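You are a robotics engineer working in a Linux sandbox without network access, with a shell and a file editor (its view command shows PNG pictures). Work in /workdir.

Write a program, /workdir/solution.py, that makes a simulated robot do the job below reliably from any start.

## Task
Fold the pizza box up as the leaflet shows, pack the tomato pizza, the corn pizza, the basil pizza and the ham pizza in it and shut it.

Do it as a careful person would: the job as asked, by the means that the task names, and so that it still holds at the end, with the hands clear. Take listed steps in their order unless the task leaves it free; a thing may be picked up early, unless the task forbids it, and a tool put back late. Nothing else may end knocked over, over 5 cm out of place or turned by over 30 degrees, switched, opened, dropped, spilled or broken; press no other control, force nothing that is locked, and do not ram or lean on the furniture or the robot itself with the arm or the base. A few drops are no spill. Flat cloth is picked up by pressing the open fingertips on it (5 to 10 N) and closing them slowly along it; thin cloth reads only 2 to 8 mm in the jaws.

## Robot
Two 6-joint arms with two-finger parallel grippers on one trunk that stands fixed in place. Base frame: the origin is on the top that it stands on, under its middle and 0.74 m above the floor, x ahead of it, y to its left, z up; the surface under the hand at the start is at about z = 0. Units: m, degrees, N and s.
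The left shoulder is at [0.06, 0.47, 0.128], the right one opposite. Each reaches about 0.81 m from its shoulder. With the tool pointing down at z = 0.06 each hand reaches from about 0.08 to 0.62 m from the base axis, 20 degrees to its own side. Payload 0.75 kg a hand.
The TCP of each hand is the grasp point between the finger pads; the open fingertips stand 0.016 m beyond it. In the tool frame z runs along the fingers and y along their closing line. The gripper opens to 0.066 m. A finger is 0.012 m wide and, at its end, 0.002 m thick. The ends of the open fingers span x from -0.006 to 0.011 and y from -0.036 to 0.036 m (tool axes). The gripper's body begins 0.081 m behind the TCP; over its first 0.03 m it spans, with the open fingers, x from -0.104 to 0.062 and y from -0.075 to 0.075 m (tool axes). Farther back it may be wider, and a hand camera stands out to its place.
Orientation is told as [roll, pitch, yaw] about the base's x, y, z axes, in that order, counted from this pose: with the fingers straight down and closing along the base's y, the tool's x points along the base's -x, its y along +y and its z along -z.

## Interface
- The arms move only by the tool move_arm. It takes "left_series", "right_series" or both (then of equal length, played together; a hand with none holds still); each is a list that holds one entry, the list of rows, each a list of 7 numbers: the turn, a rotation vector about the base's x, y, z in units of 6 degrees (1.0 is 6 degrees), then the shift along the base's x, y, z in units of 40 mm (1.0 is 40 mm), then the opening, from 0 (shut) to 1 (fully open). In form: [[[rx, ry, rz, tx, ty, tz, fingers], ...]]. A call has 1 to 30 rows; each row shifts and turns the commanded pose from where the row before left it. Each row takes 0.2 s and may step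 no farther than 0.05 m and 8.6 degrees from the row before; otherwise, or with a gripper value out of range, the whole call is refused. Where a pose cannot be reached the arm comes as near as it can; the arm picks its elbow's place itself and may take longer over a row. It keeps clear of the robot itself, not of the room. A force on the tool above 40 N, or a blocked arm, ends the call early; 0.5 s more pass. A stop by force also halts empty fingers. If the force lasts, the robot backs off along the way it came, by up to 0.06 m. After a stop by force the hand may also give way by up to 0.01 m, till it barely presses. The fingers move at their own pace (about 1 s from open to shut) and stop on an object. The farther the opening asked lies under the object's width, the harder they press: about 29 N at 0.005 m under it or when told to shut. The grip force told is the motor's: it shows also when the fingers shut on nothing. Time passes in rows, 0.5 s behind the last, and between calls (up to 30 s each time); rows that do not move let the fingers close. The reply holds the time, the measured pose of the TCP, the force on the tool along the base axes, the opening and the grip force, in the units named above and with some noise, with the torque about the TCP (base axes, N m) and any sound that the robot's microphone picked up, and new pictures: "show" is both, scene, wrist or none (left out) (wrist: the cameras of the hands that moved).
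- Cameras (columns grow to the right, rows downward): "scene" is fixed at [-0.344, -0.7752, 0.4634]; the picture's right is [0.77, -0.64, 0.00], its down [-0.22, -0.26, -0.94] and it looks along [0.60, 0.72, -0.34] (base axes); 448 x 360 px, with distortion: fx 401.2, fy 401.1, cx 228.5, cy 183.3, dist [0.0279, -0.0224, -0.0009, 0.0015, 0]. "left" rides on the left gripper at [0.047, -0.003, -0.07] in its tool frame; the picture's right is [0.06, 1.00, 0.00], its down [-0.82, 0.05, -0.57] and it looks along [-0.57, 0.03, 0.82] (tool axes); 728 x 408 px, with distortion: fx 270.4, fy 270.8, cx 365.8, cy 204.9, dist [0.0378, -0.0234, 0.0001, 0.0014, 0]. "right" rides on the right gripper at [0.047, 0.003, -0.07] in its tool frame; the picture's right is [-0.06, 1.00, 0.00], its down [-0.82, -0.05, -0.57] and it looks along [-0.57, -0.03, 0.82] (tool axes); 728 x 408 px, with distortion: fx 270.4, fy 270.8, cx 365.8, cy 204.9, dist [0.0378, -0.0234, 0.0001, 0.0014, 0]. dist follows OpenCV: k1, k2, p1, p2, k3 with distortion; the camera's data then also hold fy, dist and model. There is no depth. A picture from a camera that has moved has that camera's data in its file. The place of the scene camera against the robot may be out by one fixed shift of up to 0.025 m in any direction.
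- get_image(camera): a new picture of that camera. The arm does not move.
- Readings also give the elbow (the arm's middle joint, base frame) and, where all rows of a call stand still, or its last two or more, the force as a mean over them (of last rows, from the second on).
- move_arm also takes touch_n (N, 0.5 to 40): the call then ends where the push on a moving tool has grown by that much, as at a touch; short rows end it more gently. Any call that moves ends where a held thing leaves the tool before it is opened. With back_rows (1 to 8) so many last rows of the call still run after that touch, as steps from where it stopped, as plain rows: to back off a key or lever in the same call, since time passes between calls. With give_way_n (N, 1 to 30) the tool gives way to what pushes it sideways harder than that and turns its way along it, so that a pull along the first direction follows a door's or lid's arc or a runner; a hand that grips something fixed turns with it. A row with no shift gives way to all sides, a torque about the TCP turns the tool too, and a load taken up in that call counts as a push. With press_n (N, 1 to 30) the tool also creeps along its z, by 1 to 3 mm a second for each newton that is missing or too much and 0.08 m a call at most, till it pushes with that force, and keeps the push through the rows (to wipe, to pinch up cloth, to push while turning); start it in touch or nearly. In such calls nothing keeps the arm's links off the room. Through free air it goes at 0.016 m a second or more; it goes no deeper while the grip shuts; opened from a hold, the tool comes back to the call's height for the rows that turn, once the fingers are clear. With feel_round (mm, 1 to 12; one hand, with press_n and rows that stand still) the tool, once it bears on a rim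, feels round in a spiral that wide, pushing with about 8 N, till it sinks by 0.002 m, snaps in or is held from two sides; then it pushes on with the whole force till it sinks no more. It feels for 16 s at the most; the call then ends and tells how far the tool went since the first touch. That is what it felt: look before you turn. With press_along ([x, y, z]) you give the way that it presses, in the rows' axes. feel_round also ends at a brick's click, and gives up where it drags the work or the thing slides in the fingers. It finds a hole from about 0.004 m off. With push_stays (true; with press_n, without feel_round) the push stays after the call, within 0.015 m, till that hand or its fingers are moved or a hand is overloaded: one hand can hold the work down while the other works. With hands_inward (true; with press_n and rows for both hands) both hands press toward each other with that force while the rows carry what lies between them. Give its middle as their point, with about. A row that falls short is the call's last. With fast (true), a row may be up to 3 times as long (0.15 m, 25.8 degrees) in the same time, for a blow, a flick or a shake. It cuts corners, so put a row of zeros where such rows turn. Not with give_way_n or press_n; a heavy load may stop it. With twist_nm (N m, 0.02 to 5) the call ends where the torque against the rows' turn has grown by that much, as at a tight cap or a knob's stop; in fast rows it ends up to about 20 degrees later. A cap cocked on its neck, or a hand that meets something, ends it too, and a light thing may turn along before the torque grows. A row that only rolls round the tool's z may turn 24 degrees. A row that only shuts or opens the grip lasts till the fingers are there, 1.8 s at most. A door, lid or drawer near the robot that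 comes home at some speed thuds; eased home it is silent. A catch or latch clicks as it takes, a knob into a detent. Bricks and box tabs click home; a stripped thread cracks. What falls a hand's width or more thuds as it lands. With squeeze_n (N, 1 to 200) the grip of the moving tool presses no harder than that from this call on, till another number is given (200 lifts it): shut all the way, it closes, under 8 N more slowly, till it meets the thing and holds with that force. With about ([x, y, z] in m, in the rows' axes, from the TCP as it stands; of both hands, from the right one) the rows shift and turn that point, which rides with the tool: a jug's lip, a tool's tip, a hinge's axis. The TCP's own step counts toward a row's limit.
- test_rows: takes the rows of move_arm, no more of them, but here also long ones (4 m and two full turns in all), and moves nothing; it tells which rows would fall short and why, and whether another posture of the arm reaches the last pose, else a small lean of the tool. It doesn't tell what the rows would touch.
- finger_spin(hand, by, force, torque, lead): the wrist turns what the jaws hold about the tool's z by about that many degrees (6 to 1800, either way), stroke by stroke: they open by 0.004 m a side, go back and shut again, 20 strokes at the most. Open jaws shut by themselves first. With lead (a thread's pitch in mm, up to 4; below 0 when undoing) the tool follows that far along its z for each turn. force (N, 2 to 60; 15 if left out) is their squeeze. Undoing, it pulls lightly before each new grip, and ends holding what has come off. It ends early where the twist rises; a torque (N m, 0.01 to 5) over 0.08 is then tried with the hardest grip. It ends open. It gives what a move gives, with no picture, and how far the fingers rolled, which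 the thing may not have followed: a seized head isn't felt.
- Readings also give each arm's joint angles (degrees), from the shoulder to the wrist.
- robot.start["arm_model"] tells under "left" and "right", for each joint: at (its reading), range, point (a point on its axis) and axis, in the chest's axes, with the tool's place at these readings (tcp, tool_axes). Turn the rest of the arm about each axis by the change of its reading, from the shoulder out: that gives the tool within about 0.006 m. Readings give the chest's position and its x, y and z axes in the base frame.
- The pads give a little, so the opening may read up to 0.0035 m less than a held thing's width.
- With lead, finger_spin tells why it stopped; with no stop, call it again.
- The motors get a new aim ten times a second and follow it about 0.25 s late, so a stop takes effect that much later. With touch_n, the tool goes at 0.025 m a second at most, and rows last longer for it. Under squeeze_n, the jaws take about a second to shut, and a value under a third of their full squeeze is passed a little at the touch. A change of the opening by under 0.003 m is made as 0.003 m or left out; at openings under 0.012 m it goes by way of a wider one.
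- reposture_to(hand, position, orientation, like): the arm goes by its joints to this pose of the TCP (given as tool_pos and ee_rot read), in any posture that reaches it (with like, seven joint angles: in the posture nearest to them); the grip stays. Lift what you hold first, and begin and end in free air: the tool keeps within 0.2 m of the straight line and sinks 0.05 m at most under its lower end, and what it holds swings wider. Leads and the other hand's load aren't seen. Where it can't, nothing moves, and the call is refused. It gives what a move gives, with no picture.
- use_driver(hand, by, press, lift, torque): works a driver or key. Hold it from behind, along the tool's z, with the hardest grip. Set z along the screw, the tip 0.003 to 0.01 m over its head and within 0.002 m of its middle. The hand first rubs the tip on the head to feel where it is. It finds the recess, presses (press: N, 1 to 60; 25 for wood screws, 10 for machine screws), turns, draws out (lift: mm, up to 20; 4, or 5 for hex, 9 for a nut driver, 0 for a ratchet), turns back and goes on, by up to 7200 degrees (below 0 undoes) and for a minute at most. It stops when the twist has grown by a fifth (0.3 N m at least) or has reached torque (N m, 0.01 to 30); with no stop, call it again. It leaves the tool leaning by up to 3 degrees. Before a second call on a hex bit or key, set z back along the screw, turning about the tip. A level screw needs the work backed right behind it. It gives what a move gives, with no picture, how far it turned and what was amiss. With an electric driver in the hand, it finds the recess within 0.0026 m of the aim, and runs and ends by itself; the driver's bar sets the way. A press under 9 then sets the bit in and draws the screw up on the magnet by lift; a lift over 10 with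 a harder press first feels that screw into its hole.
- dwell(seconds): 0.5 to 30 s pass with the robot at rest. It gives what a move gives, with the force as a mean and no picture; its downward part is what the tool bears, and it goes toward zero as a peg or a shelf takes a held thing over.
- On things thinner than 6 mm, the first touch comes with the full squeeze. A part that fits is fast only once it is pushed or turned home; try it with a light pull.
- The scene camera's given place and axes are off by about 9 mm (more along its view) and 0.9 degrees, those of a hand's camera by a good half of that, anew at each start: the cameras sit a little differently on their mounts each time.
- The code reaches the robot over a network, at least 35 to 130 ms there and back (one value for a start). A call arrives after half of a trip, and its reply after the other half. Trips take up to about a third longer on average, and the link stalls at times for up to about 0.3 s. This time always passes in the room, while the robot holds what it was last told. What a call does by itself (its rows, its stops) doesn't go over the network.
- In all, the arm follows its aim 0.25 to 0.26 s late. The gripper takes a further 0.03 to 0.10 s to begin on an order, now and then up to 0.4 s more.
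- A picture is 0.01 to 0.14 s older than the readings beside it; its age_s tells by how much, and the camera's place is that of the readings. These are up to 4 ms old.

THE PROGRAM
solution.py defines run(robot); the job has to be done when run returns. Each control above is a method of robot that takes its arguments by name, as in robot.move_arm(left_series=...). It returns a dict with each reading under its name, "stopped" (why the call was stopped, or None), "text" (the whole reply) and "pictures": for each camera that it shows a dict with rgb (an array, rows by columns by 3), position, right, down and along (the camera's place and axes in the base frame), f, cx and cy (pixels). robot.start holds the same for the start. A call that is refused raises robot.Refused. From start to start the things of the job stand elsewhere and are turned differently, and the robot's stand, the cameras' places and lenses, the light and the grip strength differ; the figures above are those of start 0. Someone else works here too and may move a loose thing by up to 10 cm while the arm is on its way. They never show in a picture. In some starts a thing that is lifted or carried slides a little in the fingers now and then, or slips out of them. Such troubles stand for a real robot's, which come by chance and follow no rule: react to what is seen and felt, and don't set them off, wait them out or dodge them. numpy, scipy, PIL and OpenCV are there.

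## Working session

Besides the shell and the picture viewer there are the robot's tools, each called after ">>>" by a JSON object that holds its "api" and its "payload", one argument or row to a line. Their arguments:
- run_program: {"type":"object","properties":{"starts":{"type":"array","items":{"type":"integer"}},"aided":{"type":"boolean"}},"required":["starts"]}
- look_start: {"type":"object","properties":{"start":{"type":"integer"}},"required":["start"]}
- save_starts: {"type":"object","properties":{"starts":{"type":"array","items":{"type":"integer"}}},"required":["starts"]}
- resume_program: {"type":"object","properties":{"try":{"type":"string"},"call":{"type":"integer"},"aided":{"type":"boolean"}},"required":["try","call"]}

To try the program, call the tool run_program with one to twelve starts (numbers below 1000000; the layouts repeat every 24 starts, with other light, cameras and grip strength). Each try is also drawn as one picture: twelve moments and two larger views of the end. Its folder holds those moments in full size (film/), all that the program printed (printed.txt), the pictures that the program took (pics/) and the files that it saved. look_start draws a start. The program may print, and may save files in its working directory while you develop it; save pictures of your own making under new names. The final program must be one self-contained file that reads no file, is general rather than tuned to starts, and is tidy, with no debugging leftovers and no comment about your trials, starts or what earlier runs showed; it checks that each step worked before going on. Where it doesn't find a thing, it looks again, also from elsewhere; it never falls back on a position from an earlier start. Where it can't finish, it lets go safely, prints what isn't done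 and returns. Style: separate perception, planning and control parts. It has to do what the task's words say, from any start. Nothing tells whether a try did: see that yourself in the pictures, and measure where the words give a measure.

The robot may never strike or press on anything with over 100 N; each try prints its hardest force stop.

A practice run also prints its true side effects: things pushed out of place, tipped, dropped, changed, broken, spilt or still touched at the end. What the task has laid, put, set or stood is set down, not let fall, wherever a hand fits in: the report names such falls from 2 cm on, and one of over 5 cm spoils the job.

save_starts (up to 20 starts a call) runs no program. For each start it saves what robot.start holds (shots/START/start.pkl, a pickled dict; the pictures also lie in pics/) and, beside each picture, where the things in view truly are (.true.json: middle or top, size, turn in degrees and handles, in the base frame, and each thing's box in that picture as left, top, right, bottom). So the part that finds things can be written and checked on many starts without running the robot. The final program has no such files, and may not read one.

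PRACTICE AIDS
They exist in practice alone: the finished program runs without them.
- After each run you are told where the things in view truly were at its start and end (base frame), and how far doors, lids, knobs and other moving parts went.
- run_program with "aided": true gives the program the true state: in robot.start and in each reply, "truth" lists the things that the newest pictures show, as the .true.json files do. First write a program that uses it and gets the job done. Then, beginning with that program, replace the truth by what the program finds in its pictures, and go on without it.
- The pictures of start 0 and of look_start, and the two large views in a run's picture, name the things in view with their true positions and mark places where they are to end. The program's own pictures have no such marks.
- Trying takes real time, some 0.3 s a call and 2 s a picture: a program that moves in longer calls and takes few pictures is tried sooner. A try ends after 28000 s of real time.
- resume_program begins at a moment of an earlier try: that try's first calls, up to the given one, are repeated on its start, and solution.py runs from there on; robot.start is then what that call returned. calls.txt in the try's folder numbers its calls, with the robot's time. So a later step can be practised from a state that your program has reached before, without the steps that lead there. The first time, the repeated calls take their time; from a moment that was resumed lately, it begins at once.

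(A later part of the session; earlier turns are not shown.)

```bash
cd /workdir && cat src/a_geometry.py src/a_model.py
```

```text
import re
from contextlib import suppress
from copy import deepcopy
from typing import NamedTuple

import cv2
import numpy as np
from scipy.optimize import least_squares

MM = 0.001
UP = np.array([0.0, 0.0, 1.0])


# =============================================================== geometry and arm model

def unit(v):
    v = np.asarray(v, float)
    return v / np.linalg.norm(v, axis=-1, keepdims=True)


def rot(vec):
    """Rotation matrix of a rotation vector."""
    return cv2.Rodrigues(np.asarray(vec, float))[0]


def rotvec(mat):
    """Rotation vector of a rotation matrix, exact for small angles too."""
    v = np.array([mat[2, 1] - mat[1, 2], mat[0, 2] - mat[2, 0], mat[1, 0] - mat[0, 1]]) / 2
    sine, cosine = np.linalg.norm(v), (np.trace(mat) - 1) / 2
    if sine < 1e-6:
        return v if cosine > 0 else cv2.Rodrigues(mat)[0].ravel()
    return v * np.arctan2(sine, cosine) / sine


def turn(axis, degrees):
    return rot(unit(axis) * np.radians(degrees))


def nearest_rotation(mat):
    u, _, vt = np.linalg.svd(np.asarray(mat, float))
    return u @ vt


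def from_rpy(rpy):
    """Tool axes (as columns) of a roll, pitch, yaw reading."""
    return (turn(UP, rpy[2]) @ turn([0, 1, 0], rpy[1]) @ turn([1, 0, 0], rpy[0])
            @ np.diag([-1.0, 1.0, -1.0]))


def to_rpy(axes):
    m = axes @ np.diag([-1.0, 1.0, -1.0])
    return np.degrees([np.arctan2(m[2, 1], m[2, 2]), -np.arcsin(m[2, 0]), np.arctan2(m[1, 0], m[0, 0])])


def tool_axes(fingers, camera_side):
    """Tool axes with the fingers along one direction and the camera toward another."""
    z = unit(fingers)
    x = unit(np.asarray(camera_side, float) - z * np.dot(camera_side, z))
    return np.column_stack([x, np.cross(z, x), z])


class Unfinished(Exception):
    """A step that cannot be completed."""


class Stopped(Unfinished):
    """A move that the robot has ended early."""


class ArmModel:
    """Kinematics of one arm, with the corrections that the pictures have shown."""

    JOINTS = [0, 1, 3, 4, 5, 6]
    TIP = np.array([4.0, 0.0, 16.0]) * MM       # middle of the fingertips from the TCP, tool axes
    LINK_MASS = np.array([0.8, 0.32, 0.41, 0.11, 0.65])

    def __init__(self, model, chest):
        self.zero = np.radians(model["at"])[self.JOINTS]
        self.limits = np.radians(model["range"])[self.JOINTS]
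        self.points = np.array(model["point"])[self.JOINTS] + chest
        self.axes = unit(np.array(model["axis"])[self.JOINTS])
        self.tcp = np.array(model["tcp"]) + chest
        self.tcp_axes = nearest_rotation(np.array(model["tool_axes"]).T)
        self.shoulder = self.points[1]
        self.correction = np.zeros(12)          # joint offsets, tip shift, tip turn

    def chain(self, q):
        """TCP, tool axes, joint axes and joint points as the motors would read them."""
        m, t, axes, points = np.eye(3), np.zeros(3), [], []
        for axis, point, angle in zip(self.axes, self.points, q - self.zero):
            axes.append(m @ axis)
            points.append(m @ point + t)
            step = rot(axis * angle)
            t = t + m @ (point - step @ point)
            m = m @ step
        return m @ self.tcp + t, m @ self.tcp_axes, np.array(axes), np.array(points)

    def solve(self, position, axes, q):
        """Joint angles near q for a TCP pose, and whether they reach it."""
        q = np.array(q, float)
        for _ in range(40):
            p, m, ax, pt = self.chain(q)
            miss = np.r_[position - p, 0.2 * rotvec(axes @ m.T)]
            if np.abs(miss).max() < 1e-5:
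                return q, True
            jac = np.r_[np.cross(ax, p - pt).T, 0.2 * ax.T]
            step = np.linalg.solve(jac.T @ jac + 1e-6 * np.eye(6), jac.T @ miss)
            step *= min(1.0, 0.4 / np.abs(step).max())
            q = np.clip(q + step, self.limits[:, 0] + 0.04, self.limits[:, 1] - 0.04)
        return q, False

    def tip(self, q, correction=None):
        """True pose of the fingertips' middle at the joint readings q."""
        c = self.correction if correction is None else correction
        p, m, _, _ = self.chain(q + c[:6])
        return p + m @ (self.TIP + c[6:9]), m @ rot(c[9:])

    def reach(self, position, axes, q):
        """Joint readings at which the fingertips truly have this pose."""
        c = self.correction
        m = axes @ rot(-c[9:])
        q, ok = self.solve(position - m @ (self.TIP + c[6:9]), m, q + c[:6])
        return q - c[:6], ok

    def posture(self, position, axes):
        """Joint readings for a pose of the fingertips, with the elbow up and the wrist not flipped, or None."""
        heading = np.arctan2(*(position - 0.2 * axes[:, 2] - self.shoulder)[1::-1]) * np.sign(self.axes[0, 2])
        for roll in (0, 2, -2):
            q, ok = self.reach(position, axes, np.array([heading, -0.1, 1.8, 0, 1.3, roll]))
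            if ok and q[4] > 0:
                return q
        return None

    def weight_torque(self, q):
        p, m, ax, pt = self.chain(q)
        centres = np.vstack([(pt[1:4] + pt[2:5]) / 2, pt[5], p - 0.11 * m[:, 2] - 0.01 * m[:, 0]])
        torque = np.zeros(6)
        for j in range(1, 6):
            lever = self.LINK_MASS[j - 1:] @ (centres[j - 1:] - pt[j])
            torque[j] = np.cross(lever, -9.81 * UP) @ ax[j]
        return torque

    def force_torque(self, q, force, lever):
        """Joint torques that make a point, lever along the closing line, push with this force."""
        p, m, ax, pt = self.chain(q)
        return np.cross(ax, p + m @ (self.TIP + [0, lever, 0]) - pt) @ force


# =============================================================== the box's model

def box_panels():
    """name: (parent, crease's middle, outward direction, convex outline) of the flat blank, in mm.

    The box's frame has x away from the robot's mast, y toward the lid and z up."""
    both = lambda half: half + [(-x, y) for x, y in half[::-1]]
    panels = {
        "base": (None, (0, 0), (1, 0), both([(86.5, -91.5), (86.5, 91.5)])),
        "front wall": ("base", (0, -91.5), (0, -1), both([(87, -141.5), (87, -91.5)])),
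        "wall top": ("front wall", (0, -141.5), (0, -1), both([(84, -148.5), (84, -141.5)])),
        "inner wall": ("wall top", (0, -148.5), (0, -1), both([(81, -198), (84, -148.5)])),
        "back wall": ("base", (0, 91.5), (0, 1), both([(87, 91.5), (87, 141.5)])),
        "lid": ("back wall", (0, 141.5), (0, 1), both([(82, 141.5), (82, 314.7)])),
        "lid flap": ("lid", (0, 314.7), (0, 1), both([(77.5, 314.7), (65.5, 356.5)])),
    }
    for side, s in (("near", -1), ("far", 1)):
        mirrored = lambda outline: [(s * x, y) for x, y in outline]
        panels[f"{side} wall"] = ("base", (s * 86.5, 0), (s, 0),
                                  mirrored([(86.5, -88), (136.5, -88), (136.5, 88), (86.5, 88)]))
        panels[f"{side} front ear"] = (f"{side} wall", (s * 112, -88), (0, -1), mirrored(
            [(89.5, -88), (89.5, -149), (124.5, -149), (134.5, -129), (134.5, -88)]))
        panels[f"{side} back ear"] = (f"{side} wall", (s * 112, 88), (0, 1), mirrored(
            [(89.5, 88), (134.5, 88), (134.5, 125), (125, 144.5), (89.5, 144.5)]))
        panels[f"{side} wing"] = ("lid", (s * 82, 230), (s, 0), mirrored(
            [(82, 146), (96, 152), (110, 166), (123.7, 192), (123.7, 292), (82, 308)]))
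    return panels


def edge_samples(panels, card):
    """Points on both faces' outlines of all panels: panel number, flat place and direction."""
    samples = []
    for number, (_, _, _, outline) in enumerate(panels.values()):
        corners = np.array(outline, float) * MM
        for a, b in zip(corners, np.roll(corners, -1, 0)):
            length = np.linalg.norm(b - a)
            for s in np.arange(3 * MM, length - 2 * MM, 4 * MM):
                point = a + (b - a) * s / length
                on_tab = point[1] < -197 * MM and 28 * MM < abs(point[0]) < 67 * MM
                samples += [(number, [*point, z], [*unit(b - a), 0]) for z in (0, card) if not on_tab]
    return [np.array(column) for column in zip(*samples)]


class Box:
    """The blank as the leaflet draws it."""

    CARD = 3 * MM
    PANELS = box_panels()
    NAMES = list(PANELS)
    EARS = np.char.endswith(NAMES, " ear")
    EDGE_PANEL, EDGE_POINT, EDGE_ALONG = edge_samples(PANELS, CARD)


def box_frame(place):
    """Origin and axes of the box from its middle and the heading of its lid."""
    x, y, heading = place
    toward_lid = np.array([np.cos(heading), np.sin(heading), 0.0])
    across = np.cross(toward_lid, UP)
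    return np.array([x, y, 0.0]), np.column_stack([across * np.sign(across[0]), toward_lid, UP])


def panel_poses(angles, frame):
    """For each panel the matrix and shift that take its flat points to the base frame."""
    mats, shifts = [], []
    for (parent, middle, outward, _), angle in zip(Box.PANELS.values(), angles):
        if parent is None:
            shift, mat = frame
        else:
            k = Box.NAMES.index(parent)
            hinge = np.array([middle[0] * MM, middle[1] * MM, Box.CARD / 2])
            fold = rot(np.array([outward[1], -outward[0], 0]) * angle)
            mat, shift = mats[k] @ fold, shifts[k] + mats[k] @ (hinge - fold @ hinge)
        mats.append(mat)
        shifts.append(shift)
    return np.array(mats), np.array(shifts)


def carried(poses, panel, flat):
    return np.einsum("nij,nj->ni", poses[0][panel], flat) + poses[1][panel]


def borne_by(*names):
    """Marks the panels of these names and those that hang on them."""
    marks = np.zeros(len(Box.NAMES), bool)
    for k, (panel, (parent, *_)) in enumerate(Box.PANELS.items()):
        marks[k] = panel in names or (parent is not None and marks[Box.NAMES.index(parent)])
    return marks


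def box_covers(poses, eye, points, which=None):
    """Whether the rays from the eye through the points meet the card (of the marked panels)."""
    covered = np.zeros(len(points), bool)
    for k, (mat, shift, (_, _, _, outline)) in enumerate(zip(*poses, Box.PANELS.values())):
        if which is not None and not which[k]:
            continue
        start, rays = (eye - shift) @ mat, (points - eye) @ mat
        corners = np.array(outline) * MM
        inward = (np.roll(corners, -1, 0) - corners)[:, ::-1] * [-1, 1]
        inward *= np.sign(((corners.mean(0) - corners) * inward).sum(1))[:, None]
        for z in np.linspace(0, Box.CARD, 3):
            far = (z - start[2]) / (rays[:, 2] + 1e-12)
            hit = start[:2] + rays[:, :2] * far[:, None]
            covered |= (far > 0) & (hit @ inward.T >= (corners * inward).sum(1)).all(1)
    return covered
```

```bash
cd /workdir && cat src/b_perception.py src/c_pizza.py
```

```text
# =============================================================== perception

def brownness(rgb):
    return (rgb[..., 0] - rgb[..., 2]) / (rgb.sum(-1) + 12)


def is_card(rgb):
    return (brownness(rgb) > 0.063) & (rgb.mean(-1) > 36) & (rgb[..., 0] < 1.32 * rgb[..., 1])


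def is_pale(rgb):
    """Card in shade looks greyish, so a dim colour has to be greyer still to count."""
    light = rgb.mean(-1)
    return (brownness(rgb) < np.interp(light, [95, 125], [0.028, 0.047])) & (light > 60)


def card_map(rgb):
    """1 where the picture shows card, -1 where it shows something pale, and 0 elsewhere."""
    return cv2.morphologyEx(is_card(rgb).astype(np.float32), cv2.MORPH_OPEN, np.ones((3, 3))) - is_pale(rgb)


def table_colour(picture):
    """The colour in which a camera shows the pale table."""
    rgb = np.asarray(picture["rgb"], float).reshape(-1, 3)
    plain = rgb[brownness(rgb) < 0.09]
    light = plain.mean(1)
    return np.median(plain[light > 0.7 * np.percentile(light, 95)], 0)


class View:
    """A picture with the lens and the pose of its camera (axes: right, down, along as columns).

    Its colours are balanced so that the table shows as a grey of 170."""

    def __init__(self, picture, white):
        self.position = np.array(picture["position"], float)
        self.axes = nearest_rotation(np.column_stack([picture[k] for k in ("right", "down", "along")]))
        self.focal = np.array([picture["f"], picture.get("fy", picture["f"])], float)
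        self.centre = np.array([picture["cx"], picture["cy"]], float)
        self.dist = np.array(picture.get("dist", np.zeros(5)), float)
        self.rgb = cv2.GaussianBlur((picture["rgb"] * (170 / white)).astype(np.float32), (0, 0), 0.7)
        self.marks = card_map(self.rgb)

    def at(self, position, axes):
        view = object.__new__(View)
        vars(view).update(vars(self), position=position, axes=axes)
        return view

    def nudged(self, change):
        """The view turned by change[:3] about its own place and shifted by change[3:]."""
        return self.at(self.position + change[3:], rot(change[:3]) @ self.axes)

    def project(self, points):
        local = (points - self.position) @ self.axes
        depth = np.maximum(local[..., 2], 1e-3)
        x, y = local[..., 0] / depth, local[..., 1] / depth
        k1, k2, p1, p2, k3 = self.dist
        r2 = np.minimum(x * x + y * y, 3.0)
        gain = 1 + r2 * (k1 + r2 * (k2 + r2 * k3))
        u = x * gain + 2 * p1 * x * y + p2 * (r2 + 2 * x * x)
        v = y * gain + p1 * (r2 + 2 * y * y) + 2 * p2 * x * y
        pixels = np.stack([u, v], -1) * self.focal + self.centre
        return np.where(((r2 < 3.0) & (depth > 5e-3))[..., None], pixels, -1e4)

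    def rays(self, pixels):
        """Directions of the rays through pixels, scaled to a depth of one."""
        matrix = np.array([[self.focal[0], 0, self.centre[0]], [0, self.focal[1], self.centre[1]], [0, 0, 1]])
        flat = cv2.undistortPoints(np.asarray(pixels, float).reshape(-1, 1, 2), matrix, self.dist)[:, 0]
        return np.column_stack([flat, np.ones(len(flat))]) @ self.axes.T

    def shows(self, pixels, margin=4):
        return ((pixels > margin) & (pixels < np.array(self.rgb.shape[1::-1]) - 1 - margin)).all(-1)

    def sample(self, pixels, image=None):
        pixels = pixels.astype(np.float32)
        return cv2.remap(self.rgb if image is None else image, pixels[..., 0], pixels[..., 1],
                         cv2.INTER_LINEAR, borderValue=(np.nan,) * 3)

    def across(self, points, along, outward):
        """Pixels of edge points, and the unit normals of their edges in the picture."""
        pixels = self.project(points)
        tangent = self.project(points + 0.2 * MM * along) - pixels
        normal = tangent[:, ::-1] * [-1, 1] / (np.linalg.norm(tangent, axis=1, keepdims=True) + 1e-12)
        side = ((self.project(points + 0.2 * MM * outward) - pixels) * normal).sum(1)
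        return pixels, normal * np.where(side < 0, -1, 1)[:, None]


def peak_offsets(strength, offsets):
    """Sub-pixel place and height of the highest peak in each row."""
    strength = np.clip(np.nan_to_num(strength), 0, None)
    near = np.abs(offsets[None] - offsets[strength.argmax(1)][:, None]) <= 1.5
    weight = near * strength ** 2
    return (weight * offsets).sum(1) / (weight.sum(1) + 1e-12), strength.max(1)


# Outline of a finger as its own camera sees it: from the tip's middle, tool axes, fingers shut.
FINGER_EDGE = np.array([[12.53, 16.77, -40], [4.93, 0.1, -1.6], [-4.93, -0.25, -2.4], [-19.04, 3.67, -40]]) * MM


def blank_fingers(view, opening):
    """Strikes a hand's own fingers, whose lit faces may look pale, out of its view (given in tip axes)."""
    for side in (1, -1):
        edge = (FINGER_EDGE + [0, opening / 2, 0]) * [1, side, 1]
        tip = view.project(edge[1:3])
        far = tip + 30 * (view.project(edge[1:3] + 0.3 * (edge[[0, 3]] - edge[1:3])) - tip)
        cv2.fillConvexPoly(view.marks, np.int32([far[0], *tip, far[1]]), 0)


def fit_mount(shots):
    """Pose of a hand's camera from the fingertips, out of [(view in tip axes, opening)]."""
    points, along = [], []
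    for k, (first, last, count) in enumerate(((0.3, 0.95, 14), (0.25, 0.75, 6), (0.05, 0.7, 14))):
        edge = FINGER_EDGE[k + 1] - FINGER_EDGE[k]
        points += [FINGER_EDGE[k] + share * edge for share in np.linspace(first, last, count)]
        along += [unit(edge)] * count
    points, along, change = np.array(points), np.array(along), np.zeros(6)
    outward = np.array([[1, 0, 1]] * 14 + [[0, -1, 0]] * 6 + [[0, -1, 0]] * 14, float)
    for reach in (35, 25, 15, 8, 4, 3, 3):
        found = []
        for view, opening in shots:
            for side in (1, -1):
                flip = np.array([1, side, 1])
                edge = (points + [0, opening / 2, 0]) * flip
                pixels, normal = view.nudged(change).across(edge, along * flip, outward * flip)
                offsets = np.arange(-reach, reach + 0.1, 0.25)
                red = view.sample(pixels[:, None] + normal[:, None] * offsets[:, None])[..., 0]
                shift, height = peak_offsets((red[:, 4:] - red[:, :-4]) * (red[:, :-4] < 110), offsets[2:-2])
                keep = height > 6
                found.append((view, edge[keep], (pixels + normal * shift[:, None])[keep], normal[keep]))

        def misses(x):
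            return np.concatenate([((v.nudged(x).project(p) - t) * n).sum(1) for v, p, t, n in found]
                                  + [x / np.array([20, 20, 20, 12, 12, 12]) / MM])
        change = least_squares(misses, change, loss="soft_l1", f_scale=0.5, x_scale=MM).x
    view = shots[0][0].nudged(change)
    return (view.position, view.axes), np.mean(np.abs(misses(change)[:-6]) < 0.8)


def silhouette(eye, frame, angles, chosen=slice(None)):
    """Samples of the box's outline as seen from the eye: panel, flat place, point, tangent and way out."""
    poses = panel_poses(angles, frame)
    panel, flat = Box.EDGE_PANEL[chosen], Box.EDGE_POINT[chosen]
    points = carried(poses, panel, flat)
    tangent = np.einsum("nij,nj->ni", poses[0][panel], Box.EDGE_ALONG[chosen])
    outward = np.cross(tangent, unit(points - eye))
    keep = np.linalg.norm(outward, axis=1) > 0.2
    outward = unit(outward + 1e-12)
    covered = lambda mm: box_covers(poses, eye, points + outward * mm * MM)
    left, right = covered(0.3), covered(-0.3)
    outward *= np.where(left, -1, 1)[:, None]
    keep &= (left != right) & ~covered(1.5) & ~covered(4.0)
    return [column[keep] for column in (panel, flat, points, tangent, outward)]


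def box_edges(view, frame, angles):
    """The part of the box's outline that is in view: panel, flat place, pixel and outward normal."""
    shown = view.shows(view.project(carried(panel_poses(angles, frame), Box.EDGE_PANEL, Box.EDGE_POINT)))
    panel, flat, *edge = silhouette(view.position, frame, angles, shown)
    return (panel, flat, *view.across(*edge))


def edge_strength(view, pixels, normal, reach):
    """How much each offset along the normals looks like a step from card, or its dark cut edge, to table."""
    offsets = np.arange(-reach - 9, reach + 4.1, 0.5)
    rgb = view.sample(pixels[:, None] + normal[:, None] * offsets[:, None])
    matter = np.clip(np.maximum(brownness(rgb) / 0.13, (95 - rgb.mean(-1)) / 45), 0, 1)
    card, pale = is_card(rgb), is_pale(rgb)
    good = (card[:, :-22] | card[:, 5:-17] | card[:, 10:-12]) & ~pale[:, 10:-12] & pale[:, 22:]
    return np.nan_to_num((matter[:, 14:-8] - matter[:, 18:-4]) * good), offsets[16:-6]


def matched_edges(view, frame, angles, reach):
    """The outline in view, and how many pixels further out the picture has its edge (infinite where it has none)."""
    panel, flat, pixels, normal = box_edges(view, frame, angles)
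    shift, height = peak_offsets(*edge_strength(view, pixels, normal, reach)) if len(panel) else (0, panel)
    return panel, flat, pixels, normal, np.where(height > 0.2, shift, np.inf)


def belied(view, poses, panel, pixels, normal):
    """The panels of those outline samples beside which card shows in place of table, or the reverse.

    The ears are too slim to go by, and the board, well beyond the mast from the lid, may look like card."""
    if not len(panel):
        return panel
    probes = np.vstack([pixels - 5 * normal, pixels + 5 * normal])
    rays, lid_side = view.rays(probes), np.sign(poses[0][0][1, 1])
    covered = box_covers(poses, view.position, view.position + rays)
    board = (view.position[1] - rays[:, 1] * view.position[2] / np.minimum(rays[:, 2], -1e-6)) * lid_side < -0.1
    wrong = (view.sample(probes[None], view.marks)[0] * np.where(covered, 1, board - 1) < -0.5).reshape(2, -1).any(0)
    return panel[wrong & ~Box.EARS[panel]]


def search_place(view, place, angles, radius, degrees, skipped=borne_by()):
    """The place around this one at which the box's outline parts card from table best, and how well."""
    marks = cv2.GaussianBlur(view.marks, (0, 0), 2)
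    place, best = np.array(place, float), 0.0
    for grid, turns, band in ((8 * MM, np.arange(-degrees, degrees + 1, 3.0), 9 * MM), (2.5 * MM, range(-3, 4), 4 * MM)):
        panel, _, points, _, outward = silhouette(view.position, box_frame(place), angles)
        keep = np.flatnonzero(~skipped[panel])[::3]
        if not len(keep):
            break
        probes = np.stack([points[keep] - band * outward[keep], points[keep] + band * outward[keep]])
        steps = np.arange(-np.ceil(radius / grid), np.ceil(radius / grid) + 1) * grid
        shifts = np.array([(x, y, 0) for x in steps for y in steps if np.hypot(x, y) < radius + grid])
        pivot, found = points.mean(0) * [1, 1, 0], []
        for angle in turns:
            spin = turn(UP, angle)
            inner, outer = (np.nan_to_num(view.sample(view.project(side + shifts[:, None]), marks))
                            for side in (probes - pivot) @ spin.T + pivot)
            scores = (inner.clip(0) * (-outer).clip(0) + 0.3 * (inner.clip(max=0) - outer.clip(0))).sum(1)
            middle = spin @ ([*place[:2], 0] - pivot) + pivot + shifts[scores.argmax()]
            found.append((scores.max(), *middle[:2], place[2] + np.radians(angle)))
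        best, *place = max(found)
        radius = 8 * MM
    return np.array(place), best


def scan_crease(view, frame, angles, name, believed, doubt):
    """The angle of one crease at which its panels cover the most card and the least table."""
    k, moving, angles = Box.NAMES.index(name), borne_by(name), angles.copy()
    marks = view.marks[::3, ::3]
    rows, columns = np.nonzero(marks)
    points, marks = view.position + view.rays(np.column_stack([columns, rows]) * 3), marks[rows, columns]
    poses = panel_poses(angles, frame)
    hinge = carried(poses, [k], np.array([[*Box.PANELS[name][1], 0]]) * MM)[0] - view.position
    near = np.linalg.norm(np.cross(unit(points - view.position), hinge), axis=1) < 0.26
    keep = near & ~box_covers(poses, view.position, points, ~moving)
    moving &= Box.EARS == Box.EARS[k]       # a wall is found by itself, however its ears stand
    trials, scores = believed + np.radians(np.arange(-99, 100, 3.0)), []
    trials = trials[(np.abs(trials - believed) <= 3.5 * doubt) & (trials > np.radians(-60 if Box.EARS[k] else -3))]
    for angles[k] in trials:
        scores.append(marks[keep][box_covers(panel_poses(angles, frame), view.position, points[keep], moving)].sum())
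    scores = np.array(scores) - 12 * np.log1p(((trials - believed) / doubt) ** 2)
    return trials[scores.argmax()]


class World:
    """Kalman filter over both arms' corrections, the box's place and its creases' angles."""

    ARM_DOUBT = np.r_[np.radians([1.0, 0.6, 0.6, 3.0, 1.5, 1.5]), [0.7 * MM] * 3, np.radians([0.4] * 3)]
    ARM_DRIFT = 0.04 * ARM_DOUBT
    VIEW_DOUBT = np.r_[np.radians([0.15] * 3), [0.6 * MM] * 3]
    SLOTS = {"left": slice(0, 12), "right": slice(12, 24)}
    PLACE = slice(24, 27)
    CREASES = slice(27, None)

    def __init__(self, hands):
        self.hands = hands
        self.handled = set()        # creases that may have left their flat state
        self.contradicted = []      # those of them that the last picture did not show as they were believed to be
        self.merit = 0              # how well that picture bore the belief out
        self.state = np.zeros(27 + len(Box.NAMES))
        self.doubt = np.diag(np.r_[self.ARM_DOUBT, self.ARM_DOUBT, np.full(3 + len(Box.NAMES), 1e-4)] ** 2)

    @property
    def place(self):
        return self.state[self.PLACE].copy()

    @property
    def angles(self):
        return self.state[self.CREASES].copy()

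    def frame(self):
        return box_frame(self.place)

    def angle(self, name):
        return float(np.degrees(self.angles[Box.NAMES.index(name)]))

    def expect(self, name, degrees, doubt):
        """Sets what a crease is believed to stand at."""
        k = 27 + Box.NAMES.index(name)
        self.handled.add(name)
        self.doubt[k, :] = self.doubt[:, k] = 0
        self.state[k], self.doubt[k, k] = np.radians(degrees), np.radians(doubt) ** 2

    def believe(self, creases):
        """Sets the beliefs {crease: (degrees, doubt)}."""
        for name, belief in creases.items():
            self.expect(name, *belief)

    def loosen(self, shift, degrees, place=None):
        """The box may have moved by this much, from its last place or from a new one."""
        self.doubt[self.PLACE, self.PLACE] += np.diag([shift, shift, np.radians(degrees)]) ** 2
        if place is not None:
            self.state[self.PLACE] = place

    def camera(self, hand, state):
        """Pose of a hand's camera, carried along as if the box stood at the present estimate."""
        position, axes = hand.model.tip(hand.q, state[self.SLOTS[hand.name]])
        position, axes = position + axes @ hand.mount[0], axes @ hand.mount[1]
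        back = rot(UP * (self.state[26] - state[26]))
        return back @ (position - [*state[24:26], 0]) + [*self.state[24:26], 0], back @ axes

    def view(self, hand, picture):
        view = View(picture, hand.white).at(*hand.mount)
        blank_fingers(view, hand.opening)
        return view.at(*self.camera(hand, self.state))

    def take(self, gain, change, shrink):
        """The Kalman update; the hands get their new corrections."""
        self.state = self.state + gain @ change
        self.doubt = self.doubt - gain @ shrink @ gain.T
        for name, hand in self.hands.items():
            hand.correct(self.state[self.SLOTS[name]].copy())

    def touched(self, hand, lever, height):
        """A fingertip, lever along the closing line, rests on something at this height."""
        def tip_height(state):
            position, axes = hand.model.tip(hand.q, state[self.SLOTS[hand.name]])
            return position[2] + lever * axes[2, 1]
        now = tip_height(self.state)
        link = np.array([[(tip_height(self.state + 1e-5 * e) - now) / 1e-5 for e in np.eye(len(self.state))]])
        spread = link @ self.doubt @ link.T + (0.5 * MM) ** 2
        if abs(height - now) < 5 * MM:
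            self.take(self.doubt @ link.T / spread, np.array([height - now]), spread)

    def observe(self, hand, picture, wary=False):
        """Takes in a picture and tells whether it shows the box, at its place or moved.

        If wary, panels that the picture contradicts are at last sought anew."""
        slot = self.SLOTS[hand.name]
        self.doubt[slot, slot] += np.diag(self.ARM_DRIFT ** 2)
        state, doubt = self.state, self.doubt
        for stage, (shift, degrees) in enumerate([(0, 0), (8 * MM, 2)] + [(45 * MM, 12)] * (1 + wary)):
            self.state, self.doubt = state.copy(), doubt.copy()
            self.loosen(shift, degrees)
            for name in self.contradicted if stage == 3 else ():
                self.expect(name, self.angle(name), 20)
            if self.update(hand, self.view(hand, picture)):
                return True
        self.state, self.doubt = state, doubt
        return False

    def rate(self, hand, picture, guess):
        """How well a picture would bear out a guess at some creases."""
        trial = deepcopy(self)
        trial.believe(guess)
        return max(trial.observe(trial.hands[hand.name], picture) * trial.merit, 0)

    def link(self, hand, view):
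        """How the view and the creases change with the state, and the inverse of their covariance."""
        count = len(Box.NAMES)
        link = np.zeros((6 + count, len(self.state)))
        link[6:, self.CREASES] = np.eye(count)
        for k in range(27):
            position, axes = self.camera(hand, self.state + 1e-5 * np.eye(len(self.state))[k])
            link[:6, k] = np.r_[rotvec(axes @ view.axes.T), position - view.position] / 1e-5
        return link, np.linalg.inv(link @ self.doubt @ link.T + np.diag(np.r_[self.VIEW_DOUBT, np.zeros(count)] ** 2))

    def update(self, hand, view):
        """Searches as widely as the doubts ask, fits, and takes the result if the picture bears it out."""
        doubts = np.sqrt(np.diag(self.doubt))
        unsure = [name for name, doubt in zip(Box.NAMES, doubts[self.CREASES]) if doubt > np.radians(6)]
        skipped, lost = borne_by(*unsure), doubts[self.PLACE][0] > 20 * MM
        variance = np.diag(np.linalg.inv(self.link(hand, view)[1]))
        spread = np.sqrt(variance[3:5].max() + 0.2 ** 2 * variance[:2].max())
        change = np.zeros(6 + len(Box.NAMES))
        if spread > 4 * MM:
            degrees = 3 * min(12, np.ceil(np.degrees(np.sqrt(variance[2]))))
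            place, score = search_place(view, self.place, self.angles, min(3 * spread, 0.13), degrees, skipped)
            if lost:
                if score < 10:
                    return False
                self.state[self.PLACE] = place
            change[2] = self.place[2] - place[2]
            change[3:6] = rot(change[:3]) @ (view.position - [*place[:2], 0]) + [*self.place[:2], 0] - view.position
        if unsure:
            change = self.fit(view, change, self.link(hand, view)[1], (16, 8, 4), skipped)[0]
            for name in unsure:
                doubt = doubts[self.CREASES][Box.NAMES.index(name)]
                angle = scan_crease(view.nudged(change[:6]), self.frame(), self.angles, name,
                                    np.radians(self.angle(name)), doubt)
                self.expect(name, np.degrees(angle), np.degrees(doubt))
            change[6:] = 0
        link, prior = self.link(hand, view)
        change, seen = self.fit(view, change, prior, (10 if unsure else 16, 8, 4, 3, 3))
        borne_out = self.bears_out(view.nudged(change[:6]), self.angles + change[6:])
        gain = self.doubt @ link.T @ prior
        jumped = not lost and np.linalg.norm((gain @ change)[self.PLACE][:2]) > 16 * MM
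        if jumped or not borne_out or change @ prior @ change > 45:
            return False
        self.take(gain, change, np.linalg.inv(prior) - np.linalg.inv(prior + seen))
        return True

    def fit(self, view, change, prior, reaches, skipped=borne_by()):
        """The change of the view and of the creases that lays the box's outline on the picture's.

        Also gives the information in the picture."""
        frame, angles, seen = self.frame(), self.angles, np.zeros_like(prior)
        for reach in reaches:
            panel, flat, pixels, normal, shift = matched_edges(view.nudged(change[:6]), frame, angles + change[6:], reach)
            ok = np.isfinite(shift) & ~skipped[panel]
            if ok.sum() < 12:
                break
            panel, flat, target, normal = panel[ok], flat[ok], pixels[ok] + normal[ok] * shift[ok, None], normal[ok]

            def misses(x):
                points = carried(panel_poses(angles + x[6:], frame), panel, flat)
                return ((view.nudged(x[:6]).project(points) - target) * normal).sum(1)
            miss = misses(change)
            jac = np.column_stack([(misses(change + 1e-5 * e) - miss) / 1e-5 for e in np.eye(len(change))])
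            for k in range(5):
                weight = 0.7 / (1 + (miss / (reach if k < 2 else max(0.5, reach / 8))) ** 2)
                seen = jac.T @ (jac * weight[:, None])
                change = change - np.linalg.solve(seen + prior, jac.T @ (weight * miss) + prior @ change)
                miss = misses(change)
        return change, seen

    def bears_out(self, view, angles):
        """Whether the picture shows the box's outline, with few places that contradict it."""
        panel, _, pixels, normal, shift = matched_edges(view, self.frame(), angles, 3)
        met = np.abs(shift) < 1.5
        good, bad = panel[met], belied(view, panel_poses(angles, self.frame()), panel[~met], pixels[~met], normal[~met])
        self.contradicted = [name for k, name in enumerate(Box.NAMES)
                             if name in self.handled and (bad == k).sum() > 4 + 0.3 * (good == k).sum()]
        self.merit = len(good) - 2 * len(bad)
        return len(good) >= 25 and len(bad) < 8 + 0.3 * len(good)


# =============================================================== perception of the pizzas

class Pizza(NamedTuple):
    middle: np.ndarray      # of its top
    heading: float          # of one of its edges, in degrees

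    SIZE = 56 * MM
    HEIGHT = 17 * MM

    def gap(self, point):
        """How far a point lies outside the pizza, seen from above."""
        return np.abs((point - self.middle) @ turn(UP, self.heading))[:2].max() - self.SIZE / 2


def toppings(rgb):
    """For each pizza, where the colours are those of its topping."""
    red, green, blue = np.moveaxis(np.nan_to_num(rgb) + 4, -1, 0)
    return {"tomato": (red > 2.0 * green) & (blue > 0.6 * green) & (red > 70),
            "corn": (blue < 0.42 * green) & (red > green) & (red < 1.45 * green),
            "basil": (green > 1.15 * red) & (green > 1.15 * blue),
            "ham": (red > 1.3 * green) & (red < 2.0 * green) & (blue > 0.9 * green) & (red > 105)}


def top_view(view, middle, heading, reach, grid):
    """A level square of points round the middle, and their colours."""
    steps = np.arange(-reach, reach + grid / 2, grid)
    points = middle + np.stack(np.meshgrid(steps, steps, [0.0]), -1)[:, :, 0] @ turn(UP, heading).T
    return points, view.sample(view.project(points))


def spot_topping(view, name, middle, reach):
    """The place round the middle where a pizza's topping shows most, or None."""
    points, rgb = top_view(view, middle, 0, reach, 2 * MM)
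    shares = {kind: cv2.GaussianBlur(mask.astype(np.float32), (0, 0), 6) for kind, mask in toppings(rgb).items()}
    lead = 2 * shares[name] - sum(shares.values())
    return points.reshape(-1, 3)[lead.argmax()] if lead.max() > 0.1 else None


def fit_square(view, middle, heading):
    """How well the best square of a pizza's size near the middle lies on edges of the picture, and that square."""
    points, rgb = top_view(view, middle, heading, 46 * MM, MM)
    side, sides = round(Pizza.SIZE / MM), []
    for image in (rgb, rgb.transpose(1, 0, 2)):
        step = np.nan_to_num(np.abs(image[:, 2:] - image[:, :-2]).sum(-1) / (image[:, 2:] + image[:, :-2] + 40).sum(-1))
        line = np.sqrt(cv2.blur(np.minimum(step[1:-1], 0.3), (1, side - 7)).clip(0))[side // 2:-side // 2]
        sides.append(line[:, side:] + line[:, :-side])
    score = cv2.GaussianBlur(sides[0] + sides[1].T, (0, 0), 0.7)
    weight = np.clip(score - 0.97 * score.max(), 0, None) + 1e-9
    inner = points[1 + side // 2:-1 - side // 2, 1 + side // 2:-1 - side // 2]
    return score.max(), Pizza((inner * weight[..., None]).sum((0, 1)) / weight.sum(), heading)


def find_pizza(view, name, middle, reach):
    """A pizza round the middle, with the height of its top judged by its size, or None."""
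    spot = spot_topping(view, name, np.array([*middle[:2], 24 * MM]), reach)
    if spot is None:
        return None
    along_ray = lambda point, z: view.position + (point - view.position) * (view.position[2] - z) / (view.position - point)[2]
    best = lambda trials: max((fit_square(view, *trial) for trial in trials), key=lambda fit: fit[0])
    pizza = best((along_ray(spot, z * MM), heading) for z in (18, 29) for heading in range(0, 90, 5))[1]
    pizza = best((along_ray(pizza.middle, z * MM), pizza.heading) for z in range(10, 40, 2))[1]
    score, pizza = best((pizza.middle, pizza.heading + change) for change in range(-4, 5))
    return pizza if score > 0.9 else None
```

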